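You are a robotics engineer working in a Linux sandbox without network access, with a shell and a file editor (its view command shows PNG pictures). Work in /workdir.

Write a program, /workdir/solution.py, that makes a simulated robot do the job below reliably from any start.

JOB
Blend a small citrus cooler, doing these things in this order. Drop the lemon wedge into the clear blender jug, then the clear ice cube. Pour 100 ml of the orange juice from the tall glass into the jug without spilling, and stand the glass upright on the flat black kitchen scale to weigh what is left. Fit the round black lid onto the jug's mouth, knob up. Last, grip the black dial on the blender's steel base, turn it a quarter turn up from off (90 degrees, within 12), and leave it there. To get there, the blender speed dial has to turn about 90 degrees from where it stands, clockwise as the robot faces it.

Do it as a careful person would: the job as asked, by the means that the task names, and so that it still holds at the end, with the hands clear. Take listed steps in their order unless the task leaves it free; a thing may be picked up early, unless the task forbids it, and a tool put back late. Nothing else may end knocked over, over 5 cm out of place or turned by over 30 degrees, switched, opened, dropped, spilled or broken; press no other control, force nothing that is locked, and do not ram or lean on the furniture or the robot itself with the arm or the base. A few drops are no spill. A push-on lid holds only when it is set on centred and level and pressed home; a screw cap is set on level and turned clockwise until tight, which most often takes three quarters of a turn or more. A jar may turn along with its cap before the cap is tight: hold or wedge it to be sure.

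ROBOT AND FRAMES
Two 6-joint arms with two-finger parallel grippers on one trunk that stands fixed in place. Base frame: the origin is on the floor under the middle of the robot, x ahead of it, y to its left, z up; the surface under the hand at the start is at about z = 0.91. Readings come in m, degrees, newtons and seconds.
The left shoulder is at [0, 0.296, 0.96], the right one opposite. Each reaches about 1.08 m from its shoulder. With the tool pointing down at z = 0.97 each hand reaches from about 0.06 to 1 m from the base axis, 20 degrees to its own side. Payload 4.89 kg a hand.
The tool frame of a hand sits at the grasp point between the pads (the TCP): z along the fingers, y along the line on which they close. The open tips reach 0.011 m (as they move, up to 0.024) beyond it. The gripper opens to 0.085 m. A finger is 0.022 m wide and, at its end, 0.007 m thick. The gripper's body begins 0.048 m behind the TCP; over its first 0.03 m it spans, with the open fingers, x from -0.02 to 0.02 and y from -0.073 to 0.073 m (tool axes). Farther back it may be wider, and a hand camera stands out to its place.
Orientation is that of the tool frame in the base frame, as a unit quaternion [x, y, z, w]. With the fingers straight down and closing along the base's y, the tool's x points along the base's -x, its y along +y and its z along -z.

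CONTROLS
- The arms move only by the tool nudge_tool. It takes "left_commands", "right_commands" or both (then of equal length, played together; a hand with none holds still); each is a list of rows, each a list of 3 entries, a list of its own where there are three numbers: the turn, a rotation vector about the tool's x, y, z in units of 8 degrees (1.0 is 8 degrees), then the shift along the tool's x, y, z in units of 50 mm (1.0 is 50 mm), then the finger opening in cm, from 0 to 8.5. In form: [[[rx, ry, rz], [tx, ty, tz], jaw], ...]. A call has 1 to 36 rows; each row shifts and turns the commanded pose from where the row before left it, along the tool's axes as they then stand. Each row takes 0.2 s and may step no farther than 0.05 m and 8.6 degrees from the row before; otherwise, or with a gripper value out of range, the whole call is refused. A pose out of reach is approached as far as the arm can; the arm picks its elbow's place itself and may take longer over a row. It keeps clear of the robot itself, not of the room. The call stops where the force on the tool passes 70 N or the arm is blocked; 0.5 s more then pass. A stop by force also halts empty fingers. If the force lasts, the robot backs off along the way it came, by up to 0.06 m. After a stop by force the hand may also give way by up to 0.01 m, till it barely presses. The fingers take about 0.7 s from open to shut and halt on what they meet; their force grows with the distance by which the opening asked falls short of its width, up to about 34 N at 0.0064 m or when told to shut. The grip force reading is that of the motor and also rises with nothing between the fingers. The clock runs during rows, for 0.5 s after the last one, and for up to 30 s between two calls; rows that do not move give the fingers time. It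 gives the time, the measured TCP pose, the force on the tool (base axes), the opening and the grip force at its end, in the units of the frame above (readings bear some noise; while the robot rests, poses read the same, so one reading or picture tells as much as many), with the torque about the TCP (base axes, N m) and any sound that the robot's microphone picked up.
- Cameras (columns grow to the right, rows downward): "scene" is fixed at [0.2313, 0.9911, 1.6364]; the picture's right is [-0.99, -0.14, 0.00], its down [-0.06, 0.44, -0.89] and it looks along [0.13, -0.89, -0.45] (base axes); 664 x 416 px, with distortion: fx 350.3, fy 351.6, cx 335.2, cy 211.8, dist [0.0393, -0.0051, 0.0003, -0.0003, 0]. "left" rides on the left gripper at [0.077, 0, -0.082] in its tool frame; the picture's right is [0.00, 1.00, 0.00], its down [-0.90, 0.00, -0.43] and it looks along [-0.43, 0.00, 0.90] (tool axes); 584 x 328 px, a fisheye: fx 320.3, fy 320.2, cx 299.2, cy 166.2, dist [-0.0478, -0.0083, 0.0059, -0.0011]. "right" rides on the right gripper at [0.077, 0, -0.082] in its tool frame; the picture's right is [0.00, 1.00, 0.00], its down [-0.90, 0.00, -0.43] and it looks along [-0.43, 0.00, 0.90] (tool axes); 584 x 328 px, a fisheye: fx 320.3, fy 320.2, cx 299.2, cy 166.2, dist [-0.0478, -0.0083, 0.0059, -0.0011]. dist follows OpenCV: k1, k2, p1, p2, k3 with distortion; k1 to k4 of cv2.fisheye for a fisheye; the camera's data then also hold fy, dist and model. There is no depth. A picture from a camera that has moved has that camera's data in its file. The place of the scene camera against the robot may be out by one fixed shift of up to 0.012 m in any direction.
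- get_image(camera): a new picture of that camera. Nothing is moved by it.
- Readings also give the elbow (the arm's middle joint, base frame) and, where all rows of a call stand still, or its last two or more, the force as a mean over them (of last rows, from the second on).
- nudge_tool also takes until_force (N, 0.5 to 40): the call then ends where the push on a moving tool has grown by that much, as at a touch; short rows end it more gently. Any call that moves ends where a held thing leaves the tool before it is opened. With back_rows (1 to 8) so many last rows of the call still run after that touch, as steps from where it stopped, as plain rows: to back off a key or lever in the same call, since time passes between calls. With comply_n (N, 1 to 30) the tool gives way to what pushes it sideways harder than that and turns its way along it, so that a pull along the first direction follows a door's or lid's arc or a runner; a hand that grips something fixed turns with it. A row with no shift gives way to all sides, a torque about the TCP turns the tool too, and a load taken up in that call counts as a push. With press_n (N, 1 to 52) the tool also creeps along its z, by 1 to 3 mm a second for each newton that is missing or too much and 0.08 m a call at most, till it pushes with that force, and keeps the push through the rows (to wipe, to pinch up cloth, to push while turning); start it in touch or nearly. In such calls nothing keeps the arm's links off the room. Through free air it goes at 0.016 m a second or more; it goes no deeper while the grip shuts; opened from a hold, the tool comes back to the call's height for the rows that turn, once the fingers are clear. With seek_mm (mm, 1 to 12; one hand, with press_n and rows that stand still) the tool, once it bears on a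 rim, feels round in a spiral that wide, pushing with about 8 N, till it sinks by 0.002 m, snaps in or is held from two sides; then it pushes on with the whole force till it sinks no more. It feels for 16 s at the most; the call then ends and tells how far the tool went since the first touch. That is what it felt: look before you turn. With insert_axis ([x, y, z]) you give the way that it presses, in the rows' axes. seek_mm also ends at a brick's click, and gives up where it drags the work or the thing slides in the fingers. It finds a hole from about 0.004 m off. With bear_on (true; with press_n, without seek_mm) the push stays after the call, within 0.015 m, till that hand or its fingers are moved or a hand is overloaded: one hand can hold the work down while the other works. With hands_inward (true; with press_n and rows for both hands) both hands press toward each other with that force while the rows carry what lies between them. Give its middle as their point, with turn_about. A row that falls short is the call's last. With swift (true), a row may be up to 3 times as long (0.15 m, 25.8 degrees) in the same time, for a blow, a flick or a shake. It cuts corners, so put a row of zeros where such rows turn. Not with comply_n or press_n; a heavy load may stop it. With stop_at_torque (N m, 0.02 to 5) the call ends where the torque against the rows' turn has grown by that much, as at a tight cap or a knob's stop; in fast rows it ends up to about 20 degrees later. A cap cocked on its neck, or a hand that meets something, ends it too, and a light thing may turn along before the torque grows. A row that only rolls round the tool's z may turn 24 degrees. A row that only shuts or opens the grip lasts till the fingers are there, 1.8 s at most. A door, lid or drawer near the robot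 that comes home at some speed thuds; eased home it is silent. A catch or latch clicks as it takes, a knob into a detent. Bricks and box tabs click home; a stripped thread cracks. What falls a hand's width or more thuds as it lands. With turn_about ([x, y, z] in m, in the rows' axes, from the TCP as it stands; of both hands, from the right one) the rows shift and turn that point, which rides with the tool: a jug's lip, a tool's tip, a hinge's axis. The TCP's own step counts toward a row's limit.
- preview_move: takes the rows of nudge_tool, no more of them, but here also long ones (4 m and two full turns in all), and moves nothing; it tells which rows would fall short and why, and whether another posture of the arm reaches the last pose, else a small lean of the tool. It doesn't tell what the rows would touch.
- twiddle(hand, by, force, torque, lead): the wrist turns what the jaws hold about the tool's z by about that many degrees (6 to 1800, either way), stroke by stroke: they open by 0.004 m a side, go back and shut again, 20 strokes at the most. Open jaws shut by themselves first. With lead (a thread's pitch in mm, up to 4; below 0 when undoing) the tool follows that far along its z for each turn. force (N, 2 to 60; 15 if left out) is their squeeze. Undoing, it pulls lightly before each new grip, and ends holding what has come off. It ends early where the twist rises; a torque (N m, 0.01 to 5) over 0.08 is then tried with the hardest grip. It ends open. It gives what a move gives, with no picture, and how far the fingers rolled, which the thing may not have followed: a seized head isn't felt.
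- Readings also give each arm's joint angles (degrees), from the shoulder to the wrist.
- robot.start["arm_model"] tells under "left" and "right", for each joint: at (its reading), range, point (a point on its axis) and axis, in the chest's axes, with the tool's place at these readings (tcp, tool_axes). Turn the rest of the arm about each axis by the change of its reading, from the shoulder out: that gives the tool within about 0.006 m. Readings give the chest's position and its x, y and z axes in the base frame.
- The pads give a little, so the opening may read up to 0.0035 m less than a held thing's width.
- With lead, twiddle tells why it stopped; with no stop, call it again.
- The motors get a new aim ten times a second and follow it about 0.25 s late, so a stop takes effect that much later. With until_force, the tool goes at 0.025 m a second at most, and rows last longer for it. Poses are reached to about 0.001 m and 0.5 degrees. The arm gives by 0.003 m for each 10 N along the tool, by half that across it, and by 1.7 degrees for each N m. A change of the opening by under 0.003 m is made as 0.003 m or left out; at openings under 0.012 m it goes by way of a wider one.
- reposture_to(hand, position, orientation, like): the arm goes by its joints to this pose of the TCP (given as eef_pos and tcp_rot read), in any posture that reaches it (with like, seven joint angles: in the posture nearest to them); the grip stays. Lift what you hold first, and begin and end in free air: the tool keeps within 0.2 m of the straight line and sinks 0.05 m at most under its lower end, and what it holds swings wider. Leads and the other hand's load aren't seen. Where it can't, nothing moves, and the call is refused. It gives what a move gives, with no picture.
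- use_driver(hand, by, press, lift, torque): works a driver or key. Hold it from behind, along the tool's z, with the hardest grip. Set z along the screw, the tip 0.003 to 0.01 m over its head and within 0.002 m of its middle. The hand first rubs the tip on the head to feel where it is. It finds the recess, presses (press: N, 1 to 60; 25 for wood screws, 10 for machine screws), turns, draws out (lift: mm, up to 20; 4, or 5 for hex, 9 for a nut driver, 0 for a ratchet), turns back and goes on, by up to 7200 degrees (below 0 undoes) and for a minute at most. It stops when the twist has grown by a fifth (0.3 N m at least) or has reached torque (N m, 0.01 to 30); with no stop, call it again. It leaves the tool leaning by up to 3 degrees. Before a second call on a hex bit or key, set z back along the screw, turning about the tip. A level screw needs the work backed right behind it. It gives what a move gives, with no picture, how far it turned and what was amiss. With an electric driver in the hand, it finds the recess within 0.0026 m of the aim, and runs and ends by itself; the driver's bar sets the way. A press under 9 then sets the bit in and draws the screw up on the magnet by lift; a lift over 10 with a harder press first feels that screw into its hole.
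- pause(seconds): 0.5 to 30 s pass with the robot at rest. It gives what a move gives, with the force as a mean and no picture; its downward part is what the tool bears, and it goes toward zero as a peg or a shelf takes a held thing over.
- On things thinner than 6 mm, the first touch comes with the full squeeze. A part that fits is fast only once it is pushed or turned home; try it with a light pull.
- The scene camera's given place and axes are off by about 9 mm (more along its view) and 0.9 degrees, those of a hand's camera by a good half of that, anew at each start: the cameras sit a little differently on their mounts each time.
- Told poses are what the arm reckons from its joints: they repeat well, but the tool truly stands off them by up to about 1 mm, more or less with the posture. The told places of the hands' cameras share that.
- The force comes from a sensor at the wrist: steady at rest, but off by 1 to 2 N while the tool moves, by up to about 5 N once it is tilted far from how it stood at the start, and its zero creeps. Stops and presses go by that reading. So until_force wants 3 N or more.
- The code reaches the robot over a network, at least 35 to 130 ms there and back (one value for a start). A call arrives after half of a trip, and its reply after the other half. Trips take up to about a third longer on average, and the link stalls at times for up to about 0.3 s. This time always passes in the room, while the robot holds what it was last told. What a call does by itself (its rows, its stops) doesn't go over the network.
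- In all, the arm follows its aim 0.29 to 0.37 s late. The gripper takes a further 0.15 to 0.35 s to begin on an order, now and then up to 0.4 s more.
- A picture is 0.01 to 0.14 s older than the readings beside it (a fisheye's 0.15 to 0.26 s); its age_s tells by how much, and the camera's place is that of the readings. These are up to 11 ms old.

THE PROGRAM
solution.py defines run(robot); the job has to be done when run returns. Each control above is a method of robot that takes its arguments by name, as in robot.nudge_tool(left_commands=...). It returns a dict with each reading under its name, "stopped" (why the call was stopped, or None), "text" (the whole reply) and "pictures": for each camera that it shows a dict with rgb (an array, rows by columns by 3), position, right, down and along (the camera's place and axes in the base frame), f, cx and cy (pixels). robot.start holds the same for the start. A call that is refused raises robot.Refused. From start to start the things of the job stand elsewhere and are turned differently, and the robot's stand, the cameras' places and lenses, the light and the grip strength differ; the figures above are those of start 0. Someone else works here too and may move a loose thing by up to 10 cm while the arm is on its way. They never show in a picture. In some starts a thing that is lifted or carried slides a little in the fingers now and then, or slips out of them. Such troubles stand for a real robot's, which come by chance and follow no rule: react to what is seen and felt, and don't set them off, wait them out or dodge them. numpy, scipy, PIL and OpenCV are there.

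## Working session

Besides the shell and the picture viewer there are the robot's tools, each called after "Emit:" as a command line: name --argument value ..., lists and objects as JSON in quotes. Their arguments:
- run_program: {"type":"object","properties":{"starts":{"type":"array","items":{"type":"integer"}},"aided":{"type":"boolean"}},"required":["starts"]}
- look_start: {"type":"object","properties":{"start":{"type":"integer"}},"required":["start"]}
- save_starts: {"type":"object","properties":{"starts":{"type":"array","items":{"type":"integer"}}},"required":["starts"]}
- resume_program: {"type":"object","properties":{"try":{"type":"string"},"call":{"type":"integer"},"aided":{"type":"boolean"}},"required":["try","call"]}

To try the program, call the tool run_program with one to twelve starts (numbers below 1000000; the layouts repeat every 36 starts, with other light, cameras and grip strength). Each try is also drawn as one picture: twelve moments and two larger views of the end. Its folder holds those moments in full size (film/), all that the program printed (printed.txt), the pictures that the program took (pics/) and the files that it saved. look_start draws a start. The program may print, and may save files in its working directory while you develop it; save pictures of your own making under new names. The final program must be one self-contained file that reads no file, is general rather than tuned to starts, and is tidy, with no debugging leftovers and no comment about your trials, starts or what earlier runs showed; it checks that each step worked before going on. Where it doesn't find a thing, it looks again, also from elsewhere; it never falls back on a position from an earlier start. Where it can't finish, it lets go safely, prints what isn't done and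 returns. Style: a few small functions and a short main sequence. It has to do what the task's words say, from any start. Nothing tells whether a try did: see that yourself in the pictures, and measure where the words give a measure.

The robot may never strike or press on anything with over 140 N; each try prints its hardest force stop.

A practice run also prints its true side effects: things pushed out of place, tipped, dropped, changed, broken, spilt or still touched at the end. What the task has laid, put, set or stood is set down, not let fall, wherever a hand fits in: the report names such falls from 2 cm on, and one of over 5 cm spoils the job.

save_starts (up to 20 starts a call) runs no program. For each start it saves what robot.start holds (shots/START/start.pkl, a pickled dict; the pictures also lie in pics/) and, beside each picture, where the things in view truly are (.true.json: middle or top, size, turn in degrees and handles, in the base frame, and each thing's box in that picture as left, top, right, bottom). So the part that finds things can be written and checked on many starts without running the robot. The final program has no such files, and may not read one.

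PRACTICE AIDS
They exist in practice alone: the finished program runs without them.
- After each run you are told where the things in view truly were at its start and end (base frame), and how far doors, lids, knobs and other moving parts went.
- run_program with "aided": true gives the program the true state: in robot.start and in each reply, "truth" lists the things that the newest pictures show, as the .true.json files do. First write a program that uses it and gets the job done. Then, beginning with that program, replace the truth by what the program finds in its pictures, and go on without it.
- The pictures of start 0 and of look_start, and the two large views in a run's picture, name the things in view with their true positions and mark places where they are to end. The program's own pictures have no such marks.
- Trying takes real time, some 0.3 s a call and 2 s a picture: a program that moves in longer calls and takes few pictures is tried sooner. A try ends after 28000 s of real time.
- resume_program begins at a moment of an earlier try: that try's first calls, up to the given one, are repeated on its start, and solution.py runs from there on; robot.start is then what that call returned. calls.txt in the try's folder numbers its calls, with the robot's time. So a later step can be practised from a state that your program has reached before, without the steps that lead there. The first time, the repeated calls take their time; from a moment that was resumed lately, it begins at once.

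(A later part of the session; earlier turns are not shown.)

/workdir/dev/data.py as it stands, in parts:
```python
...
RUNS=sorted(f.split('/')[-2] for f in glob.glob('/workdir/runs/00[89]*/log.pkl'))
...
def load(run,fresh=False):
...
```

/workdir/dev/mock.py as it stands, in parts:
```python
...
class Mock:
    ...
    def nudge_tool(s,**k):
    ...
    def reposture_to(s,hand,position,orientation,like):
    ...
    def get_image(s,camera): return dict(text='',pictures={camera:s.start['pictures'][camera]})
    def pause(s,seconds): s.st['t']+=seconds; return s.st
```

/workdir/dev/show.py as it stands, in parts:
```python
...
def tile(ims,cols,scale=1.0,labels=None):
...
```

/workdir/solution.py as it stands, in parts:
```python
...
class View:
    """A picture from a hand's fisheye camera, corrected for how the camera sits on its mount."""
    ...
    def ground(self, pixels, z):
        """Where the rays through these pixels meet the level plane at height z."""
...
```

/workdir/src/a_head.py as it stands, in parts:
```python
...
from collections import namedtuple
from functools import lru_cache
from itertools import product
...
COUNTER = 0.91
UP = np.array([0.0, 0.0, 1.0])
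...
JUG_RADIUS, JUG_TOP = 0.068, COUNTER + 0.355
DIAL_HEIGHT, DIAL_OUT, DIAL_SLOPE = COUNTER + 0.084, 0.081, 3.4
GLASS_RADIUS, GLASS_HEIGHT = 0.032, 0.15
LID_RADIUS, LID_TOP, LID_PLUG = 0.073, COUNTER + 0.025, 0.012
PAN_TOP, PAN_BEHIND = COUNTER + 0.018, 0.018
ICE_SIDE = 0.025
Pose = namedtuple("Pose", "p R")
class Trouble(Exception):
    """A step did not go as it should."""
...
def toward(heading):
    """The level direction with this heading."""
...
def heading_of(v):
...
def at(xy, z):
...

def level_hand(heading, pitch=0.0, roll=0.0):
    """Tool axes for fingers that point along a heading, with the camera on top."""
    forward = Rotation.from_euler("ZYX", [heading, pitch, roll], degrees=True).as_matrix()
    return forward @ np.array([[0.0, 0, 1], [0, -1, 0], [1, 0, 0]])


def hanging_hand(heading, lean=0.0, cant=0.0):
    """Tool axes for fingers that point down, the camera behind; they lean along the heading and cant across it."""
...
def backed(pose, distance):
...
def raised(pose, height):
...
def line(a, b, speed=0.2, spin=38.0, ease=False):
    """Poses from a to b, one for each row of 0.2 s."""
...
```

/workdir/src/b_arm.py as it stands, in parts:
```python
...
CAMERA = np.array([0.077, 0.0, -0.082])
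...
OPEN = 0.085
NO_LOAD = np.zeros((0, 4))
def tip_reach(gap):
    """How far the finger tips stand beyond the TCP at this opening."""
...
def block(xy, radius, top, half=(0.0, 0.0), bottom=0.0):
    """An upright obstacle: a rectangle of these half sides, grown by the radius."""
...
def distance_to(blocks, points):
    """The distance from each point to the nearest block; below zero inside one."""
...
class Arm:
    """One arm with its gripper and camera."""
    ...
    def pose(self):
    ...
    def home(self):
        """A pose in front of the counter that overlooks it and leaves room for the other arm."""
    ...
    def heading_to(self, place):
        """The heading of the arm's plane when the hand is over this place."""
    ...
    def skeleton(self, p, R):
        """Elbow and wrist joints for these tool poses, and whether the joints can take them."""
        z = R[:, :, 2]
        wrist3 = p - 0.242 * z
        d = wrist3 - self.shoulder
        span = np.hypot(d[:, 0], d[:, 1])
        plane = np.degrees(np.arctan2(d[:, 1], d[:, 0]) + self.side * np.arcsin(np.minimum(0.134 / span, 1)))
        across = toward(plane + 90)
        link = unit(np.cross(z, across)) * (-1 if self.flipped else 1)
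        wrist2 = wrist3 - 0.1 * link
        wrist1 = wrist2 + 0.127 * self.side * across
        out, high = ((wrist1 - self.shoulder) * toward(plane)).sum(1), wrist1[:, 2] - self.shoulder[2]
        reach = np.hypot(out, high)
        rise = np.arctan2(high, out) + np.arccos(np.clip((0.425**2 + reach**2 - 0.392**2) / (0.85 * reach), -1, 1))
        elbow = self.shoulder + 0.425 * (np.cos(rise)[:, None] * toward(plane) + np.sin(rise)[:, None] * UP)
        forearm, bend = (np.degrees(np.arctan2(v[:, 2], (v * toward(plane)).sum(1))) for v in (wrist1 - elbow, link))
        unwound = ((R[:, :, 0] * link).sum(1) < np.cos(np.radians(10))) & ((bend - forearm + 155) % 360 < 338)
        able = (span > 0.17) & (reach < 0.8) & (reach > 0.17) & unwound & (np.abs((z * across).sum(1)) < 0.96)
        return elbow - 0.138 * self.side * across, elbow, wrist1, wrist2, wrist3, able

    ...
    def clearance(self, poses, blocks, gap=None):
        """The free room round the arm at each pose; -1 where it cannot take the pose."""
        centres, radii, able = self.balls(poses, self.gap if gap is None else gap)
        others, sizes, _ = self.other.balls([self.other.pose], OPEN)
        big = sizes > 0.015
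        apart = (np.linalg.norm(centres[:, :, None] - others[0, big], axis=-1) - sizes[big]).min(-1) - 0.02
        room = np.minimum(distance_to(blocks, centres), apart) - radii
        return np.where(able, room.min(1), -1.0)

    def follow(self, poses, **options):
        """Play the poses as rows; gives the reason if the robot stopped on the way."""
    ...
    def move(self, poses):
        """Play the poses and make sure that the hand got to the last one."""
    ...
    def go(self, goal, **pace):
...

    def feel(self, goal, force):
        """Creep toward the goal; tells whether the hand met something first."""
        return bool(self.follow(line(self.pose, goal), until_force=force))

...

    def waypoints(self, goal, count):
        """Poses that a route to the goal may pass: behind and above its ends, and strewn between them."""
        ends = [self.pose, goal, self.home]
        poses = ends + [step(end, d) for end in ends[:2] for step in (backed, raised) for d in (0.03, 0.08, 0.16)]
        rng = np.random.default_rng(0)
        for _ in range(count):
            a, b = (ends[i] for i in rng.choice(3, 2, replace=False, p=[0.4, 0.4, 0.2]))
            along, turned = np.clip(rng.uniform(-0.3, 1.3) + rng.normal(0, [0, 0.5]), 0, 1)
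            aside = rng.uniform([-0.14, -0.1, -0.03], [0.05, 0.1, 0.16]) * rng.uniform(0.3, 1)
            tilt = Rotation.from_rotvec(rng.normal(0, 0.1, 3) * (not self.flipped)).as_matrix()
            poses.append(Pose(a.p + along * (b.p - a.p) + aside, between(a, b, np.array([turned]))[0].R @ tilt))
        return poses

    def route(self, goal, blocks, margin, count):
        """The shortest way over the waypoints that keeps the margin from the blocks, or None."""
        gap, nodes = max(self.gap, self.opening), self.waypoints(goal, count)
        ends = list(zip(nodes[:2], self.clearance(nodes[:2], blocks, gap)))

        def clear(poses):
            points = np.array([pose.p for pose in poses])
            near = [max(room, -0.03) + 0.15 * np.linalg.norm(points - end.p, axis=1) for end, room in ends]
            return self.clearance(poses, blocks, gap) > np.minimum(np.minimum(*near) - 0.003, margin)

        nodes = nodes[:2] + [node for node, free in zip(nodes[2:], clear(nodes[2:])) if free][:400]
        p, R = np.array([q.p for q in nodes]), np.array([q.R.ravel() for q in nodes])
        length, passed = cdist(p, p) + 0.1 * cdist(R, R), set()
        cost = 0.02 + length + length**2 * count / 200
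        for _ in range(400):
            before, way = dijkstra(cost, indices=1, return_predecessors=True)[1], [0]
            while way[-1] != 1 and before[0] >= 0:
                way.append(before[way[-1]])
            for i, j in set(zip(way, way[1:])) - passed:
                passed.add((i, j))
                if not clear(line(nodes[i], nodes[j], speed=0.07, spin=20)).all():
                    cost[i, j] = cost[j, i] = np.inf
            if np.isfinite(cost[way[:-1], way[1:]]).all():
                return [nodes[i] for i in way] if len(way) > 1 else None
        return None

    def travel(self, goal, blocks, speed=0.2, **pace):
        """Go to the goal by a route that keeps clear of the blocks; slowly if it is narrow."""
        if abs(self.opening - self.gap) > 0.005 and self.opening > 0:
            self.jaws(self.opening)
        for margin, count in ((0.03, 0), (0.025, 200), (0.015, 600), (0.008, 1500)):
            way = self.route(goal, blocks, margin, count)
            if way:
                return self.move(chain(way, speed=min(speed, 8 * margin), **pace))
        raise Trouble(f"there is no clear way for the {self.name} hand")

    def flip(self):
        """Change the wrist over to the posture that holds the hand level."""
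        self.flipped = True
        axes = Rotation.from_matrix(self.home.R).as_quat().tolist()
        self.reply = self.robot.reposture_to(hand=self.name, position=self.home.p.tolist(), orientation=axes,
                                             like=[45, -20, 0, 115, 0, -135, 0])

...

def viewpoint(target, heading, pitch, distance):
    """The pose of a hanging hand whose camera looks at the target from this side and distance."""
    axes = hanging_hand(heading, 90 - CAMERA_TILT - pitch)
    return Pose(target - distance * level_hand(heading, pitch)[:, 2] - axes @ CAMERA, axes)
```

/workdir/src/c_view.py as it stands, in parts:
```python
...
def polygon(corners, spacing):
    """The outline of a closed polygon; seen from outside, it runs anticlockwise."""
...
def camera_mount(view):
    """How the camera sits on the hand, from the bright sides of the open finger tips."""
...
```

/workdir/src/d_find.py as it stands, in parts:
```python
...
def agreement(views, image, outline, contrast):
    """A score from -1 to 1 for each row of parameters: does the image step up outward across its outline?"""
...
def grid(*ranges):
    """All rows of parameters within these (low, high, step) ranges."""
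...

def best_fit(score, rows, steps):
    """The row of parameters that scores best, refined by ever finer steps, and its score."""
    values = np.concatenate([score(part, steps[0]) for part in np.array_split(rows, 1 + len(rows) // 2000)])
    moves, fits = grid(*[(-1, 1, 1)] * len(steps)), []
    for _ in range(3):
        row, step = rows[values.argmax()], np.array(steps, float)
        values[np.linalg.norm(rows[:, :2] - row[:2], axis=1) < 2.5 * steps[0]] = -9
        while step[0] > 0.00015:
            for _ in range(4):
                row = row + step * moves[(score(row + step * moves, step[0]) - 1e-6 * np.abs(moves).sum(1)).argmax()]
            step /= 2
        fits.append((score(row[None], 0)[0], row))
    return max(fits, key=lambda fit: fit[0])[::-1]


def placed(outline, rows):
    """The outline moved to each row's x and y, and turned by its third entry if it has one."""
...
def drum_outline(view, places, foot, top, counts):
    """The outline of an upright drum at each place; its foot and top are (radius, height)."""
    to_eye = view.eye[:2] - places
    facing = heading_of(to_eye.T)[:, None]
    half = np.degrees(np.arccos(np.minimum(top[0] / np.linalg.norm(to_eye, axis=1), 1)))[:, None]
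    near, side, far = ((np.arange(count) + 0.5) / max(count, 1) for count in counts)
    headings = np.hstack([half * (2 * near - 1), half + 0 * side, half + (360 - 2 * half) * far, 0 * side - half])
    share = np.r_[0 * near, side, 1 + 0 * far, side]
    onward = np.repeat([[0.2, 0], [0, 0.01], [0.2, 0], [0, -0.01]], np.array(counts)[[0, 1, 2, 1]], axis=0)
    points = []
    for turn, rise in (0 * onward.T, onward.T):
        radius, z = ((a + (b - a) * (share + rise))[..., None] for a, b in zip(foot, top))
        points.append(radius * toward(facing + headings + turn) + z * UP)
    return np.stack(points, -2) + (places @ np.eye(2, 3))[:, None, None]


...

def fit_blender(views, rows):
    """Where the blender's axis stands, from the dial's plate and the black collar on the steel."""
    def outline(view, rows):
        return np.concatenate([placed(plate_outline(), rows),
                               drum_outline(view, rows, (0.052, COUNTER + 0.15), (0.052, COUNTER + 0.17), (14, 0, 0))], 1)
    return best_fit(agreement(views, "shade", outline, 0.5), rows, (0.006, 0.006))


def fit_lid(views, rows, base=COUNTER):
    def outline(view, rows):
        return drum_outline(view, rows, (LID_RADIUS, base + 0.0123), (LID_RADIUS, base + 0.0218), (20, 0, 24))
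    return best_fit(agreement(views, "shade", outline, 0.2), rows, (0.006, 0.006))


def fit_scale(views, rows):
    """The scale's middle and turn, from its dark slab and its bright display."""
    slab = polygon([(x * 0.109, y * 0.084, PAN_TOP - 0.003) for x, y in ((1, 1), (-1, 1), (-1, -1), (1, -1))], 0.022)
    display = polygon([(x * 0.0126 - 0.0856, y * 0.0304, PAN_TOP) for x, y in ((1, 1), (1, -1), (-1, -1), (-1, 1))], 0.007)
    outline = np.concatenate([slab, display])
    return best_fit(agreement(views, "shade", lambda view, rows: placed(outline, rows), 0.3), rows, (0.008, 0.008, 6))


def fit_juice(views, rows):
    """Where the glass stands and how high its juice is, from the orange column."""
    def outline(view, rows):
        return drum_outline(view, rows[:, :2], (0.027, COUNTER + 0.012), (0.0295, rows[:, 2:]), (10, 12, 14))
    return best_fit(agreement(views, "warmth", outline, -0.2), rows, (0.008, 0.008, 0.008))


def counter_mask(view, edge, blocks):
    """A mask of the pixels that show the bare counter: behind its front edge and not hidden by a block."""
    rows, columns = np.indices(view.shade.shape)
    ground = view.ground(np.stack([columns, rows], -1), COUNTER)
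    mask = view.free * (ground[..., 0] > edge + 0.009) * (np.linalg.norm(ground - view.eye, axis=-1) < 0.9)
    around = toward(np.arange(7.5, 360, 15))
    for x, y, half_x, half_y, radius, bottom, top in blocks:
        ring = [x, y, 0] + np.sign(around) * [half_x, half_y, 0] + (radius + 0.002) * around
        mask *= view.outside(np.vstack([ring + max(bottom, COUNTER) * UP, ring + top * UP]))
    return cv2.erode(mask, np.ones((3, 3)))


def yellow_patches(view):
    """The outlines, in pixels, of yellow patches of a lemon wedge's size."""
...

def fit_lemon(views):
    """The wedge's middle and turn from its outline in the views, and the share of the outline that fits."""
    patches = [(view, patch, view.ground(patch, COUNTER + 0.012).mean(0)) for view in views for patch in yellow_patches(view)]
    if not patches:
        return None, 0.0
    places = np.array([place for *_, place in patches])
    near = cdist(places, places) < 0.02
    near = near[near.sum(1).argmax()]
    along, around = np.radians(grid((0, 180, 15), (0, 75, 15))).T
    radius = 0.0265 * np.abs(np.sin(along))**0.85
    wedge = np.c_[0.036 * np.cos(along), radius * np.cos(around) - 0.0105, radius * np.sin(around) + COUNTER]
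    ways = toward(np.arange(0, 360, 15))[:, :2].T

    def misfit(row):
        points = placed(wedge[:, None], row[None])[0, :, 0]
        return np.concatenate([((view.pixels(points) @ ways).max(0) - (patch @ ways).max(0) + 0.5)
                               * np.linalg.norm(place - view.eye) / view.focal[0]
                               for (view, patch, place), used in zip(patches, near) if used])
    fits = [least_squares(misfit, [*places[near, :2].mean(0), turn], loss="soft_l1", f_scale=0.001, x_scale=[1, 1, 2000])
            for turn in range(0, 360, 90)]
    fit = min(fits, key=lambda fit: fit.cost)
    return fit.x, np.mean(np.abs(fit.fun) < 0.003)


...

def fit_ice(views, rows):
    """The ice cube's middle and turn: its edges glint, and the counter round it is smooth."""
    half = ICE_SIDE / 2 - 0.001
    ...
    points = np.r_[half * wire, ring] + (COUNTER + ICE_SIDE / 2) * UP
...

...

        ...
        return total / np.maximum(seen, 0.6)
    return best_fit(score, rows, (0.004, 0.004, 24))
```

```bash
cd /workdir && python3 - <<'EOF'
s=open('src/b_arm.py').read()
s=s.replace("(reach < 0.8)","(reach < 0.81)")
old=s[s.index("    def feel(self"):s.index("    def waypoints(")]
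s=s.replace(old,'''    def feel(self, goal, force, speed=0.025):
        """Creep toward the goal; tells whether the hand met something first."""
        return bool(self.follow(line(self.pose, goal, speed), until_force=force))

    def jaws(self, opening):
        self.opening = opening
        self.reply = self.robot.nudge_tool(**{self.name + "_commands": [[[0, 0, 0], [0, 0, 0], 100 * opening]]})

    def wait(self, seconds):
        self.reply = self.robot.pause(seconds=seconds)

    def grip(self, name, widths, load=NO_LOAD):
        """Shut the fingers on a thing and make sure that they hold something of its width."""
        self.jaws(0)
        if not widths[0] < self.gap < widths[1]:
            raise Trouble(f"the fingers shut to {self.gap:.3f} m, not on the {name}")
        self.taken_at, self.load = self.pose, load

    def release(self, opening):
        self.taken_at, self.load = None, NO_LOAD
        self.jaws(opening)

    @property
    def holding(self):
        return self.taken_at is not None and self.gap > 0.008

''')
old=s[s.index("    def flip(self):"):s.index("def viewpoint(")]
s=s.replace(old,'''    def change_posture(self, flipped):
        """From in front of the counter, swing the wrist over to its other posture and home."""
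        self.flipped = flipped
        self.reply = self.robot.reposture_to(
            hand=self.name, position=self.home.p.tolist(), orientation=Rotation.from_matrix(self.home.R).as_quat().tolist(),
            like=[45, -20, 0, 115, 0, -135, 0] if flipped else [20, -10, 0, 70, 45, 90, 10])

    def view(self, reply):
        """The hand camera's picture in a reply; the first few also tell how the camera sits on the hand."""
        picture = reply["pictures"][self.name]
        if len(self.mounts) < 5 and self.gap > OPEN - 0.001:
            self.mounts.append(camera_mount(View(picture, self.pose, self.gap, np.zeros(6))))
        return View(picture, self.pose, self.gap, np.median(self.mounts or [np.zeros(6)], axis=0))

    def look(self):
        self.wait(0.5)
        return self.view(self.robot.get_image(camera=self.name))


''')
s=s.replace('''        if abs(self.opening - self.gap) > 0.005 and self.opening > 0:
            self.jaws(self.opening)
''','''        if np.linalg.norm(self.pose.p - goal.p) < 0.002 and np.abs(self.pose.R - goal.R).max() < 0.01:
            return None
''')
s=s.replace("gap, nodes = max(self.gap, self.opening), self.waypoints(goal, count)","nodes = self.waypoints(goal, count)").replace("self.clearance(nodes[:2], blocks, gap)","self.clearance(nodes[:2], blocks)").replace("return self.clearance(poses, blocks, gap) >","return self.clearance(poses, blocks) >")
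open('src/b_arm.py','w').write(s)

s=open('src/d_find.py').read()
s=s.replace('''def best_fit(''','''def with_each(places, *values):
    """Rows of parameters: each place with each of these values."""
    return np.c_[np.repeat(places, len(values), axis=0), np.tile(values, len(places))]


def best_fit(''')
s=s.replace("def fit_blender(views, rows):","def fit_blender(views, places):").replace('''outline, 0.5), rows, (0.006, 0.006))''','''outline, 0.5), places, (0.006, 0.006))''')
s=s.replace("def fit_lid(views, rows, base=COUNTER):\n",'def fit_lid(views, places, base=COUNTER):\n    """The middle of the black lid whose underside is at this height."""\n').replace('''outline, 0.2), rows, (0.006, 0.006))''','''outline, 0.2), places, (0.006, 0.006))''')
s=s.replace("def fit_scale(views, rows):","def fit_scale(views, places):").replace('''    return best_fit(agreement(views, "shade", lambda view, rows: placed(outline, rows), 0.3), rows, (0.008, 0.008, 6))''','''    score = agreement(views, "shade", lambda view, rows: placed(outline, rows), 0.3)
    return best_fit(score, with_each(places, -12, 0, 12), (0.008, 0.008, 6))''')
old=s[s.index("def fit_juice("):s.index("def counter_mask(")]
s=s.replace(old,'''def fit_juice(views, places, base=COUNTER):
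    """Where the glass with its foot at this height stands and how deep its juice is, from the orange column."""
    def outline(view, rows):
        depth, floor = rows[:, 2:], base + GLASS_HEIGHT - GLASS_DEPTH
        return drum_outline(view, rows[:, :2], (bore(0), floor), (bore(depth), floor + depth), (10, 12, 14))
    rows = with_each(places, *np.arange(0.02, 0.13, 0.02 if len(places) > 100 else 0.005))
    return best_fit(agreement(views, "warmth", outline, -0.2), rows, (0.008, 0.008, 0.008))


def fit_pointer(view, blender):
    """How far the white stripe on the dial is turned clockwise from straight up."""
    axes = level_hand(0, DIAL_SLOPE)
    stripe = polygon([(0.003, -0.0014, 0), (0.003, 0.0014, 0), (0.014, 0.0014, 0), (0.014, -0.0014, 0)], 0.0015)
    middle = at(blender - [DIAL_OUT, 0], DIAL_HEIGHT) - 0.024 * axes[:, 2]
    score = agreement([view], "shade", lambda view, rows: middle + placed(stripe, rows) @ axes.T, 0.8)
    row, fit = best_fit(score, grid((-0.003, 0.003, 0.001), (-0.003, 0.003, 0.001), (-30, 150, 5)), (0.001, 0.001, 5))
    return row[2], fit


''')
s=s.replace("def fit_lemon(views):","def fit_lemon(views, places):")
old=s[s.index("    patches = [(view, patch, view.ground"):s.index("    along, around = np.radians(grid((0, 180")]
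s=s.replace(old,'''    patches = [(view, patch, view.ground(patch, COUNTER + 0.012).mean(0)) for view in views for patch in yellow_patches(view)]
    patches = [patch for patch in patches if cdist([patch[2][:2]], places).min() < 0.015]
    if not patches:
        return None, 0.0
    middles = np.array([middle for *_, middle in patches])
    near = cdist(middles, middles) < 0.02
    near = near[near.sum(1).argmax()]
''').replace("np.linalg.norm(place - view.eye) / view.focal[0]","np.linalg.norm(middle - view.eye) / view.focal[0]").replace("for (view, patch, place), used","for (view, patch, middle), used").replace("[*places[near, :2].mean(0), turn]","[*middles[near, :2].mean(0), turn]")
s=s.replace("def fit_ice(views, rows):","def fit_ice(views, places):").replace("return best_fit(score, rows, (0.004, 0.004, 24))","return best_fit(score, with_each(places, 0, 45), (0.004, 0.004, 24))")
s=s.rstrip()+"\n"
open('src/d_find.py','w').write(s)

s=open('src/a_head.py').read()
s=s.replace("GLASS_RADIUS, GLASS_HEIGHT = 0.032, 0.15","GLASS_RADIUS, GLASS_HEIGHT, GLASS_DEPTH = 0.032, 0.15, 0.138")
s=s.replace('''def level_hand(''','''def apart(a, b):
    """The level distance between two places."""
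    return np.hypot(a[0] - b[0], a[1] - b[1])


def bore(height):
    """The glass's inner radius at this height over its floor."""
    return 0.027 + 0.03 * height


def level_hand(''')
open('src/a_head.py','w').write(s)
s=open('src/b_arm.py').read()
s=s.replace("        apart = (np.linalg.norm(centres","        to_other = (np.linalg.norm(centres").replace("centres), apart) - radii","centres), to_other) - radii")
open('src/b_arm.py','w').write(s)
EOF
cat > src/e_kitchen.py <<'EOF'


# ---------------------------------------------------------------- the kitchen

# For each thing: how it is fitted, the least score that counts as seen, and the room that it takes.
FINDERS = {"blender": (fit_blender, 0.36, 0.0), "scale": (fit_scale, 0.45, 0.06), "lid": (fit_lid, 0.66, 0.06),
           "glass": (fit_juice, 0.42, 0.015), "lemon": (fit_lemon, 0.45, 0.0), "ice": (fit_ice, 0.2, 0.005)}

# Blocks that stand for each thing, round its own place. The blender's include the appliances beside it.
SHAPES = {
    "blender": [block((0, 0), 0.087, 1.06), block((0, 0), 0.07, JUG_TOP + 0.002),
                block((-0.09, 0), 0.018, 1.013, bottom=0.975), block((-0.08, 0), 0.004, 1.03, (0, 0.033), 0.958),
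                block((0, -0.08), 0.012, 1.25, (0, 0.03), 1.115),
                block((0.118, 0.418), 0.09, 1.13), block((0.118, 0.31), 0.025, 1.11), block((0.02, 0.36), 0.02, 0.96),
                block((-0.15, 0.515), 0.045, 0.99, (0, 0.015))],
    "scale": [block((0, 0), 0, PAN_TOP + 0.002, (0.11, 0.085))],
    "lid": [block((0, 0), LID_RADIUS + 0.001, LID_TOP), block((0, 0), 0.026, LID_TOP + 0.015)],
    "glass": [block((0, 0), GLASS_RADIUS + 0.001, COUNTER + GLASS_HEIGHT)],
    "lemon": [block((0, 0), 0.036, COUNTER + 0.025)],
    "ice": [block((0, 0), 0.016, COUNTER + ICE_SIDE)],
    "weighed glass": [block((0, 0), GLASS_RADIUS + 0.003, PAN_TOP + GLASS_HEIGHT)],
    "fitted lid": [block((0, 0), LID_RADIUS + 0.002, JUG_TOP + 0.028)]}

# The counter's front edge, the wall behind it and the tall cabinet at its right end, from the blender's nook.
EDGE, WALL, CABINET = -0.247, 0.38, -0.503
ROBOT_POST = [block((-0.11, 0), 0.04, 1.5), block((-0.06, 0), 0.1, 1.62, bottom=1.48)]


class Kitchen:
    """The two arms, and where the things stand as far as their cameras have shown."""

    def __init__(self, robot):
        self.left, self.right = self.arms = Arm(robot, "left"), Arm(robot, "right")
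        self.left.other, self.right.other = self.right, self.left
        self.views = [arm.view(robot.start) for arm in self.arms]
        self.empty_views = []  # those that did not show a thing where it was believed to be
        self.places = {}
        self.loose = ["scale", "lid", "glass", "lemon", "ice"]  # what is still on the counter
        self.juice_to_keep = None

    @property
    def blender(self):
        return self.places["blender"]

    def things(self, *without):
        return [np.add(part, [*place[:2], 0, 0, 0, 0, 0])
                for name, place in self.places.items() if name not in without for part in SHAPES[name]]

    def blocks(self, *without):
        """All that the arms have to keep clear of, but for the named things."""
        if "blender" not in self.places:
            return ROBOT_POST + [block((1.45, 0), 0, JUG_TOP, (1, 2))]
        x, y = self.blender
        room = [block((x + WALL + 1, 0), 0, 3, (1, 2)), block((x + EDGE + 1, y + CABINET - 1), 0, 3, (1, 1))]
        counter = [] if "counter" in without else [block((x + EDGE + 1, 0), 0, COUNTER, (1, 2))]
        return ROBOT_POST + room + counter + self.things(*without)

    def sight(self, name, views, reach=None):
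        """Tell whether the views show a thing, anywhere or within reach of its last place; if so, note where."""
        fit, least, room = FINDERS[name]
        if name == "blender":
            places = grid((0.35, 0.9, 0.006), (-0.35, 0.4, 0.006))
        else:
            places = self.blender + grid((EDGE, 0.2, 0.006), (CABINET, 0.5, 0.006))
            places = places[distance_to(self.things(name), places @ np.eye(2, 3) + COUNTER * UP) > room]
        if reach:
            places = places[apart(places.T, self.places[name]) < reach]
        if name in ("lemon", "ice"):
            for view in views:
                view.counter = counter_mask(view, self.blender[0] + EDGE, self.things(name))
        place, score = fit(views, places)
        if score > least:
            self.places[name] = place
        return score > least

    def go_home(self, arm):
        if arm.opening < OPEN and not arm.holding:
            opening_room = arm.clearance([arm.pose], self.blocks(), OPEN)[0]
            if opening_room < 0.01:
                arm.travel(arm.home, self.blocks())
            arm.release(OPEN)
        arm.travel(arm.home, self.blocks())

    def close_look(self, arm, target, heading, distance, *without):
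        """A picture of the target from a free place with a clear line of sight, near this heading and distance."""
        self.go_home(arm.other)
        options = grid((-110, 85, 15), (32, 85, 13), (distance, distance + 0.12, 0.06))
        poses = [viewpoint(target, *option) for option in options]
        eyes = np.array([pose.p + pose.R @ CAMERA for pose in poses])
        sight_lines = target + (eyes - target)[:, None] * np.linspace(0.12, 1, 12)[:, None]
        hidden = np.maximum(0.018 - distance_to(self.things(*without) + ROBOT_POST, sight_lines).min(1), 0)
        cost = np.abs(options - [heading, 56, 0]) @ [0.007, 0.01, 3] + 100 * hidden
        arm.travel(poses[(cost + 9 * (arm.clearance(poses, self.blocks()) < 0.015)).argmin()], self.blocks())
        return arm.look()

    def find(self, name):
        """Tell whether a thing shows anywhere on the counter; look from one more place after another until it does."""
        middle = self.places.get("blender", np.array([0.6, 0.0]))
        for ahead, turn in ((-0.12, 0), (-0.03, -40)):
            for aside, heading in ((0.04, -15), (0.16, -40), (0.28, -10), (-0.06, 0), (-0.18, -15), (-0.3, 10)):
                if self.sight(name, self.views):
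                    return True
                arm = self.left if aside > 0 or self.right.flipped else self.right
                target = at(middle + [ahead, aside], COUNTER)
                self.views.append(self.close_look(arm, target, heading + turn * arm.side, 0.33))
        return self.sight(name, self.views)

    def need(self, name):
        if not self.find(name):
            raise Trouble(f"the {name} is not to be seen")

    def overlook(self):
        """Take both hands home and bring the places of the larger things up to date."""
        for arm in sorted(self.arms, key=lambda arm: -apart(arm.pose.p, arm.home.p)):
            self.go_home(arm)
        self.views, self.empty_views = self.empty_views + [arm.look() for arm in self.arms], []
        for name in ("scale", "lid", "glass"):
            if name in self.loose:
                self.sight(name, self.views, 0.13 if name in self.places else None)

    def inspect(self, arm, name):
        """Look at a thing from close by until a picture shows it where it is believed to be."""
        for heading in (-20, -65, 25, -35):
            before = self.places[name]
            view = self.close_look(arm, at(before, COUNTER + 0.015), heading, 0.21, name)
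            if not self.sight(name, [view], 0.13):
                self.empty_views.append(view)
            elif apart(before, self.places[name]) < 0.02:
                return
        raise Trouble(f"the {name} is not where it seemed to be")

    def has_moved(self, arm, name, by):
        """Tell from one more picture whether the thing is now somewhere else."""
        before = self.places[name]
        if self.sight(name, [arm.look()], 0.13) and apart(before, self.places[name]) > by:
            return True
        self.places[name] = before
        return False

    def take_off_counter(self, name):
        self.places.pop(name, None)
        self.loose.remove(name)

    def put_down(self, arm):
        """Set what the hand holds back down where it was taken, and draw the fingers away."""
        if arm.holding:
            place, blocks = arm.taken_at, self.blocks("lemon", "ice", "glass" if arm.flipped else "lid")
            arm.travel(raised(place, 0.05), blocks, speed=0.1, spin=20)
            arm.feel(raised(place, -0.003), 4, speed=0.015)
        if arm.opening == 0:
            arm.release(min(max(arm.gap + 0.025, 0.044), OPEN))
            arm.follow(line(arm.pose, backed(arm.pose, 0.07), speed=0.1), until_force=10)
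EOF
cat > src/f_job.py <<'EOF'


# ---------------------------------------------------------------- the job

JUICE_TO_POUR = 100.0
GRIP_HEIGHT = 0.07  # of the fingers over the glass's foot
CLINGING = 8.0  # ml that are still behind the lip when a pour is ended


def survey(kitchen):
    """Find the things, and bring both arms into their working posture on the way."""
    if kitchen.sight("blender", kitchen.views):
        for name in ("scale", "lid", "glass"):
            kitchen.sight(name, kitchen.views)
    for arm in kitchen.arms:
        if arm.flipped:
            arm.travel(Pose(np.array([0.3, 0.12 * arm.side, 1.44]), arm.pose.R), kitchen.blocks())
            arm.change_posture(flipped=False)
    for arm in kitchen.arms:
        kitchen.go_home(arm)
    kitchen.views += [arm.look() for arm in kitchen.arms]
    for name in ["blender"] + kitchen.loose:
        kitchen.need(name)


def plan_pinch(kitchen, arms, name):
    """The arm, pose and opening that take the lemon or the ice across its width with the most room round them."""
    place, blocks, plans = kitchen.places[name], kitchen.blocks(name, "counter"), []
    options = grid((0, 359, 180 if name == "lemon" else 90), (-24, 24, 12), (-24, 36, 12), (-20, 20, 10))
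    for arm, opening in product(arms, (0.056, 0.044)):
        poses = []
        for side, askew, lean, cant in options:
            axes = hanging_hand(place[2] + side + askew, lean, cant)
            lowest = max(np.abs(axes[2]) @ [0.011, gap / 2 + 0.007, tip_reach(gap)] for gap in (0.025, opening))
            poses.append(Pose(at(place[:2] - 0.012 * axes[:2, 2], COUNTER + 0.002 + lowest), axes))
        approach = [backed(pose, distance) for pose in poses for distance in (0, 0.03, 0.06, 0.09)]
        room = arm.clearance(approach, blocks, opening).reshape(len(poses), -1).min(1)
        twist = np.abs((place[2] + options[:, 0] + options[:, 1] - arm.heading_to(place) + 180) % 360 - 180)
        awkward = options[:, 1:]**2 @ [1.5e-5, 4e-6, 6e-5] + 2e-5 * twist + 0.01 * apart(place, arm.shoulder)
        merit = np.minimum(room, 0.018) + 2 * np.minimum(room - 0.007, 0) - awkward + 0.25 * opening
        plans.append((merit.max(), room[merit.argmax()], arm, poses[merit.argmax()], opening))
    _, room, *plan = max(plans, key=lambda plan: plan[0])
    if room < 0:
        raise Trouble(f"there is no room for the fingers round the {name}")
    return plan


def pick_up(kitchen, name):
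    """Take the lemon or the ice from the counter; gives the arm that holds it."""
    arm = plan_pinch(kitchen, kitchen.arms, name)[0]
    kitchen.inspect(arm, name)
    _, pinch, opening = plan_pinch(kitchen, [arm], name)
    arm.jaws(opening)
    arm.travel(backed(pinch, 0.09), kitchen.blocks())
    if kitchen.has_moved(arm, name, 0.006 if name == "lemon" else 0.014):
        raise Trouble(f"the {name} has been moved")
    arm.go(backed(pinch, 0.04), speed=0.1)
    if arm.feel(pinch, 5) and np.linalg.norm(arm.pose.p - pinch.p) > 0.006:
        raise Trouble(f"the fingers met something beside the {name}")
    arm.grip(name, (0.01, 0.04), np.array([[0, 0, 0.012, 0.036]]))
    arm.go(backed(pinch, 0.09), speed=0.1)
    if not arm.holding:
        raise Trouble(f"the {name} slipped out of the fingers")
    return arm


def drop_in_jug(kitchen, name):
    arm, jug = pick_up(kitchen, name), kitchen.blender
    blocks = kitchen.blocks(name)
    poses = [Pose(at(jug, JUG_TOP + 0.035), hanging_hand(arm.heading_to(jug), lean)) for lean in (15, 30, 45)]
    over = poses[(arm.clearance([raised(pose, 0.06) for pose in poses], blocks) > 0).argmax()]
    try:
        arm.travel(raised(over, 0.05), blocks)
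        arm.go(over, speed=0.1)
    except Trouble:
        if arm.holding or apart(arm.pose.p, jug) > JUG_RADIUS:
            raise
    held = arm.holding
    arm.release(0.05)
    heard = arm.reply["text"]
    arm.go(raised(over, 0.05))
    heard += arm.reply["text"]
    del kitchen.places[name]
    kitchen.overlook()
    if not (held and "thud" in heard) and kitchen.find(name):
        raise Trouble(f"the {name} missed the jug")
    kitchen.take_off_counter(name)


def juice_in_glass(depth):
    """The ml of juice that stand this deep in the upright glass."""
    return 1e6 * np.pi * depth * (bore(0)**2 + bore(0) * bore(depth) + bore(depth)**2) / 3


def tilt_for(millilitres):
    """The tilt at which so much juice just reaches the glass's lip."""
    tilts, below_rim = np.arange(5, 90, 0.5), np.linspace(0, GLASS_DEPTH, 200)
    radius = bore(GLASS_DEPTH - below_rim)
    dry = np.clip((bore(GLASS_DEPTH) - below_rim / np.tan(np.radians(tilts))[:, None]) / radius, -1, 1)
    held = 1e6 * GLASS_DEPTH * np.mean(radius**2 * (np.arccos(dry) - dry * np.sqrt(1 - dry**2)), axis=1)
    return np.interp(-millilitres, -held, tilts)


def roomiest(arm, ways, blocks, gap=None):
    """Of several ways, each a list of poses, the first that has ample room, else the one with the most."""
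    room = np.array([arm.clearance(way, blocks, gap).min() for way in ways])
    if room.max() < 0:
        raise Trouble(f"there is no room for the {arm.name} hand")
    return ways[(np.minimum(room, 0.025) - 0.0003 * np.arange(len(ways))).argmax()]


def level_approaches(place, headings):
    return [[backed(Pose(place, level_hand(heading)), distance) for distance in (0.09, 0.06, 0.03, 0)]
            for heading in headings]


def take_glass(kitchen):
    arm = kitchen.right
    if not arm.flipped:
        kitchen.overlook()
        arm.change_posture(flipped=True)
    for _ in range(4):
        before = kitchen.places["glass"]
        ways = level_approaches(at(before, COUNTER + GRIP_HEIGHT), (0, 10, -10, 20, -20, 30, -30, 40, 50, 60))
        way = roomiest(arm, ways, kitchen.blocks("glass", "counter"))
        for stand, shift in ((raised(backed(way[0], 0.03), 0.05), 0.015), (way[0], 0.006)):
            arm.travel(stand, kitchen.blocks())
            if not kitchen.sight("glass", [arm.look()], 0.13):
                raise Trouble("the glass is not where it seemed to be")
            if apart(before, kitchen.places["glass"]) > shift:
                break
        else:
            grasp = Pose(at(kitchen.places["glass"], COUNTER + GRIP_HEIGHT), way[0].R)
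            arm.go(backed(grasp, 0.06), speed=0.1)
            if arm.feel(grasp, 4):
                raise Trouble("the fingers met something beside the glass")
            arm.grip("glass", (0.055, 0.068), np.array([[x, 0, 0, 0.037] for x in np.linspace(-0.05, 0.06, 7)]))
            return arm.go(raised(grasp, 0.06), speed=0.1, ease=True)
    raise Trouble("the glass does not stay in its place")


def juice_in_hand(arm):
    """The ml of juice in the glass that the hand holds upright."""
    arm.wait(1.5)
    view, (x, y, z) = arm.look(), arm.pose.p
    row, score = fit_juice([view], grid((x - 0.008, x + 0.008, 0.004), (y - 0.008, y + 0.008, 0.004)), z - GRIP_HEIGHT)
    if score < 0.25 or not arm.holding:
        raise Trouble("the juice does not show in the hand")
    return juice_in_glass(row[2])


def pouring_pose(jug, heading, tilt):
    """The hand's pose that holds the glass at this tilt, its lip over the middle of the jug."""
    axes = level_hand(heading, roll=tilt)
    lip = at(jug, JUG_TOP + 0.028 + 0.145 * np.cos(np.radians(tilt)))
    return Pose(lip - axes @ [GLASS_HEIGHT - GRIP_HEIGHT, GLASS_RADIUS, 0], axes)


def pour(kitchen):
    """Tilt the glass to where the right amount is left in it; measure, and top up if too little has gone."""
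    arm, jug = kitchen.right, kitchen.blender
    blocks = kitchen.blocks("glass")
    juice = juice_in_hand(arm)
    if kitchen.juice_to_keep is None:
        kitchen.juice_to_keep = juice - JUICE_TO_POUR
    ways = [[pouring_pose(jug, heading, tilt) for tilt in range(0, 81, 10)] for heading in (45, 55, 35, 25, 15)]
    heading = heading_of(roomiest(arm, ways, blocks)[0].R[:, 2])
    last = tilt_for(kitchen.juice_to_keep - CLINGING)
    for _ in range(3):
        if juice < kitchen.juice_to_keep + 10:
            return
        arm.travel(pouring_pose(jug, heading, 0), blocks, speed=0.12, spin=25)
        first = tilt_for(juice) - 6
        arm.move([pouring_pose(jug, heading, tilt) for tilt in np.linspace(0, first, 19)[1:]])
        tilts = np.r_[np.linspace(first, last, 19)[1:], [last] * 10, last - np.cumsum([3, 6, 7, 7, 6])]
        arm.move([pouring_pose(jug, heading, tilt) for tilt in tilts])
        arm.move([pouring_pose(jug, heading, tilt) for tilt in np.linspace(tilts[-1], 0, 15)[1:]])
        juice = juice_in_hand(arm)
        last += np.clip(tilt_for(kitchen.juice_to_keep) - tilt_for(juice), 0, 5)
    if juice > kitchen.juice_to_keep + 10:
        raise Trouble("too little juice has gone into the jug")


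def stand_on_scale(kitchen):
    arm = kitchen.right
    for _ in range(3):
        before = kitchen.places["scale"]
        pan = at(before[:2] + PAN_BEHIND * toward(before[2])[:2], PAN_TOP + GRIP_HEIGHT)
        ways = level_approaches(pan, (-25, -15, -35, -5, -45, 5, 15))
        way = roomiest(arm, ways, kitchen.blocks("glass", "scale", "counter"), OPEN)
        arm.travel(raised(way[0], 0.09), kitchen.blocks("glass"), speed=0.12, spin=25)
        if not kitchen.has_moved(arm, "scale", 0.015):
            break
    arm.travel(raised(way[-1], 0.04), kitchen.blocks("glass"), speed=0.08)
    if not arm.feel(raised(way[-1], -0.012), 4, speed=0.012) or not arm.holding:
        raise Trouble("the glass did not come to stand on the scale")
    arm.release(OPEN)
    kitchen.take_off_counter("glass")
    kitchen.places["weighed glass"] = pan
    arm.go(backed(arm.pose, 0.1), speed=0.08)
    row, score = fit_juice([arm.look()], pan[:2] + grid((-0.016, 0.016, 0.004), (-0.016, 0.016, 0.004)), PAN_TOP)
    if score < 0.25 or apart(row, pan) > 0.02:
        print("The glass was set on the scale, but the camera does not confirm it.")
    print(f"{kitchen.juice_to_keep + JUICE_TO_POUR - juice_in_glass(row[2]):.0f} ml of juice are in the jug.")


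def pour_and_weigh(kitchen):
    take_glass(kitchen)
    pour(kitchen)
    stand_on_scale(kitchen)


def take_lid(kitchen):
    arm = kitchen.left
    kitchen.inspect(arm, "lid")
    headings = arm.heading_to(kitchen.blender) + np.array([0, 15, -15, 30, -30, 45, -45, -60])
    ways = [[backed(Pose(at(kitchen.places["lid"], LID_TOP + 0.0215), hanging_hand(heading, 15)), distance)
             for distance in (0.12, 0.08, 0.05, 0)] for heading in headings]
    way = roomiest(arm, ways, kitchen.blocks("lid", "counter"), 0.075)
    arm.jaws(0.075)
    arm.travel(way[2], kitchen.blocks())
    if kitchen.has_moved(arm, "lid", 0.004):
        raise Trouble("the lid has been moved")
    if arm.feel(way[3], 5) and np.linalg.norm(arm.pose.p - way[3].p) > 0.005:
        raise Trouble("the fingers met something beside the lid's knob")
    rim = at(kitchen.places["lid"], COUNTER + 0.018) + 0.055 * toward(np.arange(0, 360, 30))
    arm.grip("lid's knob", (0.045, 0.057), np.c_[(rim - arm.pose.p) @ arm.pose.R, np.full(len(rim), 0.022)])
    arm.go(raised(arm.pose, 0.08), speed=0.1)


def lid_in_hand(arm, underside):
    """Where the middle of the lid's underside is in the tool's axes, from about there and a picture."""
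    expected = arm.pose.p + arm.pose.R @ underside
    place, score = fit_lid([arm.look()], expected[:2] + grid((-0.012, 0.012, 0.006), (-0.012, 0.012, 0.006)), expected[2])
    if not arm.holding:
        raise Trouble("the lid slipped out of the fingers")
    return arm.pose.R.T @ (at(place, expected[2]) - arm.pose.p) if score > 0.5 else underside


def fit_lid_on_jug(kitchen):
    arm = kitchen.left
    kitchen.overlook()
    kitchen.sight("blender", [kitchen.close_look(arm, at(kitchen.blender - [DIAL_OUT, 0], DIAL_HEIGHT), -10, 0.22, "blender")], 0.012)
    take_lid(kitchen)
    underside = lid_in_hand(arm, arm.taken_at.R.T @ (at(kitchen.places["lid"], COUNTER) - arm.taken_at.p))
    axes = Rotation.from_euler("z", arm.heading_to(kitchen.blender) - heading_of(arm.pose.R[:, 2]),
                               degrees=True).as_matrix() @ arm.taken_at.R
    seat = Pose(at(kitchen.blender, JUG_TOP - LID_PLUG) - axes @ underside, axes)
    arm.travel(raised(seat, 0.045), kitchen.blocks("lid"), speed=0.15)
    if not arm.feel(raised(seat, -0.01), 8, speed=0.015) or not arm.holding:
        raise Trouble("the lid did not meet the jug")
    down = (axes.T @ -UP).tolist()
    if arm.pose.p[2] > seat.p[2] + 0.006:
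        arm.follow([arm.pose] * 3, press_n=15, seek_mm=6, insert_axis=down)
    arm.follow([arm.pose] * 8, press_n=25, insert_axis=down)
    if arm.pose.p[2] > seat.p[2] + 0.003:
        arm.go(raised(seat, 0.045), speed=0.05)
        raise Trouble("the lid does not go home")
    arm.release(0.075)
    kitchen.take_off_counter("lid")
    kitchen.places["fitted lid"] = kitchen.blender
    arm.go(backed(arm.pose, 0.04), speed=0.1)


def turn_dial(kitchen):
    """Turn the dial until its stripe points a quarter turn clockwise from off."""
    arm = kitchen.right
    kitchen.go_home(kitchen.left)
    axes = level_hand(0, DIAL_SLOPE)
    turned = 0.0
    for _ in range(4):
        arm.travel(backed(Pose(at(kitchen.blender - [DIAL_OUT, 0], DIAL_HEIGHT), axes), 0.1), kitchen.blocks())
        view = arm.look()
        kitchen.sight("blender", [view], 0.012)
        pointer, score = fit_pointer(view, kitchen.blender)
        turned = pointer if score > 0.4 else turned
        if abs(turned - 90) < 7:
            return
        plate = backed(Pose(at(kitchen.blender - [DIAL_OUT, 0], DIAL_HEIGHT), axes), 0.017)
        arm.jaws(0.046)
        arm.go(backed(plate, 0.03), speed=0.1)
        if not arm.feel(backed(plate, -0.008), 4, speed=0.015) or np.linalg.norm(arm.pose.p - plate.p) > 0.009:
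            raise Trouble("the fingers did not find the dial's plate")
        arm.go(backed(arm.pose, 0.005), speed=0.03)
        arm.grip("dial", (0.028, 0.038))
        arm.taken_at = None
        arm.go(Pose(arm.pose.p, level_hand(0, DIAL_SLOPE, 90 - (turned if abs(turned) > 7 else 0))), spin=25)
        turned = 90.0
        arm.release(0.05)
        arm.go(backed(arm.pose, 0.08), speed=0.1)
        arm.go(Pose(arm.pose.p, axes))
        arm.jaws(OPEN)
    raise Trouble("the dial does not stay at a quarter turn")


def persist(kitchen, step, thing, refused):
    """Do a step; after trouble put down what is held, look round anew and try again."""
    for attempt in range(4):
        try:
            if attempt:
                kitchen.overlook()
                if thing in kitchen.loose:
                    kitchen.need(thing)
            step(kitchen)
            return True
        except (Trouble, refused) as trouble:
            print(f"Trouble: {trouble}.")
            for arm in kitchen.arms:
                with suppress(Trouble, refused):
                    kitchen.put_down(arm)
    return False


def run(robot):
    kitchen = Kitchen(robot)
    steps = [("find the things", survey, None),
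             ("drop the lemon wedge into the jug", partial(drop_in_jug, name="lemon"), "lemon"),
             ("drop the ice cube into the jug", partial(drop_in_jug, name="ice"), "ice"),
             ("pour the juice and stand the glass on the scale", pour_and_weigh, "glass"),
             ("fit the lid", fit_lid_on_jug, "lid"),
             ("turn the dial", turn_dial, None)]
    while steps and persist(kitchen, *steps[0][1:], robot.Refused):
        steps.pop(0)
    for arm in kitchen.arms:
        with suppress(Trouble, robot.Refused):
            kitchen.go_home(arm)
    print("Not done: " + "; ".join(what for what, *_ in steps) + "." if steps else "The job is done.")
EOF
sed -i 's/^from functools import lru_cache/from contextlib import suppress\nfrom functools import lru_cache, partial/' src/a_head.py
cat > dev/h1.py <<'EOF'


import pickle, time, traceback
class Dev:
    def __init__(s, robot):
        s.r=robot; s.start=robot.start; s.Refused=robot.Refused; s.T={}; s.log=[]; s.last=robot.start; s.n=0; s.out=open('dev.txt','w'); s.note(robot.start)
    def say(s,*a): print('%d %.0f'%(s.n,s.last['t']),*a,file=s.out,flush=True)
    def note(s,rep):
        if 'left_eef_pos' in rep: s.last=rep
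        for t in rep.get('truth') or []: s.T[t['name']]=t
        for cam,pic in (rep.get('pictures') or {}).items():
            if cam=='scene': continue
            tag='/'.join(f.name for f in traceback.extract_stack() if f.name in STEPS)
            s.log.append(dict(tag=tag,hand=cam,pic=dict(pic,rgb=np.asarray(pic['rgb'],np.uint8)),p=s.last[cam+'_eef_pos'],q=s.last[cam+'_tcp_rot'],gap=s.last[cam+'_finger_gap'],t=s.last['t'],truth=dict(s.T)))
            s.say('pic',len(s.log)-1,cam,tag)
        return rep
    def __getattr__(s,n):
        def call(**k):
            s.n+=1; rep=s.note(getattr(s.r,n)(**k))
            extra=[l for l in rep['text'].split('\n') if l and not l.startswith(('left_','right_','chest','t:','left joints','right joints','taken'))]
            opts={a:b for a,b in k.items() if a in('until_force','press_n','seek_mm')}
            h='left' if 'left_commands' in k else 'right'
            if extra or opts or (n=='nudge_tool' and len(k[h+'_commands'])==1): s.say(' >',h,opts,rep.get(h+'_eef_pos'),rep.get(h+'_finger_gap'),rep.get(h+'_wrist_force'),[e[:130] for e in extra])
            return rep
        return call
    def save(s):
        with open('log.pkl','wb') as f: pickle.dump(s.log,f)
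STEPS='survey find inspect has_moved overlook drop_in_jug take_glass juice_in_hand stand_on_scale fit_lid_on_jug lid_in_hand turn_dial'.split()
np.set_printoptions(precision=4,suppress=True,linewidth=200)
def trace(dev):
    import builtins
    g=globals(); names=dict(lemon='lemon wedge',ice='ice cube',juice='tall glass',lid='blender lid')
    def wrap(n):
        f=g[n]
        def w(*a,**k):
            r=f(*a,**k); e=''
            if n[4:] in names and names[n[4:]] in dev.T and r[0] is not None: e='err %s'%((r[0][:2]-dev.T[names[n[4:]]]['centre'][:2])*1000).round(1)
            if n=='plan_pinch': dev.say('  ',n,r[0].name,r[1].p,r[1].R[:,2].round(2),r[1].R[:,0].round(2),r[2])
            else: dev.say('  ',n,len(a[0]) if isinstance(a[0],list) else '',*((r[0],round(r[1],2)) if isinstance(r,tuple) else (r,)),e)
            return r
        g[n]=w
    for n in 'fit_blender fit_scale fit_lid fit_juice fit_lemon fit_ice fit_pointer plan_pinch juice_in_hand tilt_for'.split(): wrap(n)
    for k,v in FINDERS.items(): FINDERS[k]=(g[v[0].__name__],*v[1:])
    g['print']=lambda *a,**k:(builtins.print(*a,**k) if k else (builtins.print(*a),dev.say('PRINT',*a)))
job=run
def run(robot):
    dev=Dev(robot); trace(dev)
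    try: job(dev)
    finally: dev.say('end'); dev.save()
EOF
cat src/*.py dev/h1.py > solution.py; python3 -m pyflakes solution.py 2>/dev/null; python3 -c "import solution"
cd dev; cat > p16.py <<'EOF'
from data import *
for run in RUNS:
    V=load(run)
    if len(V)<30: continue
    v=V[-1]; b,_=fit_blender([v],v.B[None,:2]); out=[np.round(fit_pointer(v,b),2)]
    G=np.array(V[22].T['tall glass']['centre'][:2])
    for v in V:
        if v.tag=='glass': r,s=fit_juice([v],G+grid((-.008,.008,.004),(-.008,.008,.004))); out+=[((r-[*G,0])*1000).round(1),round(s,2),round(juice_in_glass(r[2]),1)]
    print(run[9:],*out)
print([(m,tilt_for(m).round(2)) for m in (250,200,110,100,90,50)])
EOF
python3 p16.py
```

```text
Traceback (most recent call last):
  File "/workdir/dev/p16.py", line 8, in <module>
    if v.tag=='glass': r,s=fit_juice([v],G+grid((-.008,.008,.004),(-.008,.008,.004))); out+=[((r-[*G,0])*1000).round(1),round(s,2),round(juice_in_glass(r[2]),1)]
                           ~~~~~~~~~^^^^^^^^^^^^^^^^^^^^^^^^^^^^^^^^^^^^^^^^^^^^^^^^^
  File "src", line 560, in fit_juice
  File "src", line 489, in best_fit
  File "src", line 469, in score
  File "src", line 558, in outline
  File "src", line 514, in drum_outline
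ValueError: operands could not be broadcast together with shapes (550,1,550) (10,) 
```

```bash
cd /workdir && sed -i 's|np.linalg.norm(to_eye, axis=1), 1)))\[:, None\]|np.linalg.norm(to_eye, axis=1, keepdims=True), 1)))|' src/d_find.py && cd dev && python3 p16.py
```

```text
19 [0.   0.37] [-0.7 -0.5 81.3] 0.57 203.4 [-1.  -1.  80.8] 0.54 202.0 [ 4.2 -0.3 78.8] 0.52 196.6
22 [8.75 0.17] [-1.2  0.  79.5] 0.51 198.6 [-2.5 -0.3 79.5] 0.6 198.6 [ 3.8 -0.5 78. ] 0.52 194.6
27 [-1.25  0.3 ] [-2.   2.3 81. ] 0.57 202.7 [-2.   1.8 80.5] 0.54 201.3 [-0.5  2.  80.3] 0.43 200.7
361 [0.  0.3] [-2.   0.3 81.3] 0.59 203.4 [-1.3  0.5 80.8] 0.55 202.0 [-1.2  1.  80.5] 0.44 201.3
362 [1.25 0.38] [-2.3  0.8 80.8] 0.6 202.0 [-2.5  1.3 80.3] 0.57 200.7 [16.   1.8 72.5] 0.47 179.8
367 [0.   0.31] [-1.8 -0.3 80.8] 0.58 202.0 [-1.3  0.  80.5] 0.53 201.3 [ 2.5  0.3 79.3] 0.48 198.0
368 [-1.25  0.28] [-2.8 -1.5 80.5] 0.56 201.3 [-2.  -1.8 80.3] 0.53 200.7 [10.5 -3.5 75. ] 0.41 186.5
369 [-2.5  0.3] [-1.5  0.3 81. ] 0.54 202.7 [-1.2  0.5 81. ] 0.53 202.7 [ 6.8  0.8 77. ] 0.47 191.9
371 [1.25 0.35] [-1.8  0.5 80.8] 0.6 202.0 [-1.3  0.5 81. ] 0.56 202.7 [11.7 -2.5 73.8] 0.39 183.1
376 [-1.25  0.26] [-2.5  0.3 80.3] 0.61 200.7 [-2.8 -0.5 80. ] 0.58 200.0 [-1.3 -0.3 79.8] 0.48 199.3
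378 [-1.25  0.36] [-0.2 -0.5 81.5] 0.58 204.1 [ 0.5 -1.3 81.3] 0.56 203.4 [ 4.8 -1.  79. ] 0.53 197.3
384 [0.   0.28] [-2.5 -0.3 80.5] 0.6 201.3 [-2.5 -1.  80. ] 0.56 200.0 [ 2.5 -0.5 78.3] 0.52 195.2
390 [-3.75  0.29] [-1.3  0.8 81. ] 0.5 202.7 [ 0. -1. 81.] 0.48 202.7 [ 3.8  0.5 78.3] 0.49 195.2
391 [-1.25  0.3 ] [-1.8  1.8 81.5] 0.54 204.1 [ 0.5 -0.5 81. ] 0.54 202.7 [ 2.2 -0.5 79.8] 0.47 199.3
[(250, np.float64(52.45)), (200, np.float64(62.38)), (110, np.float64(72.84)), (100, np.float64(73.89)), (90, np.float64(74.96)), (50, np.float64(79.51))]
```

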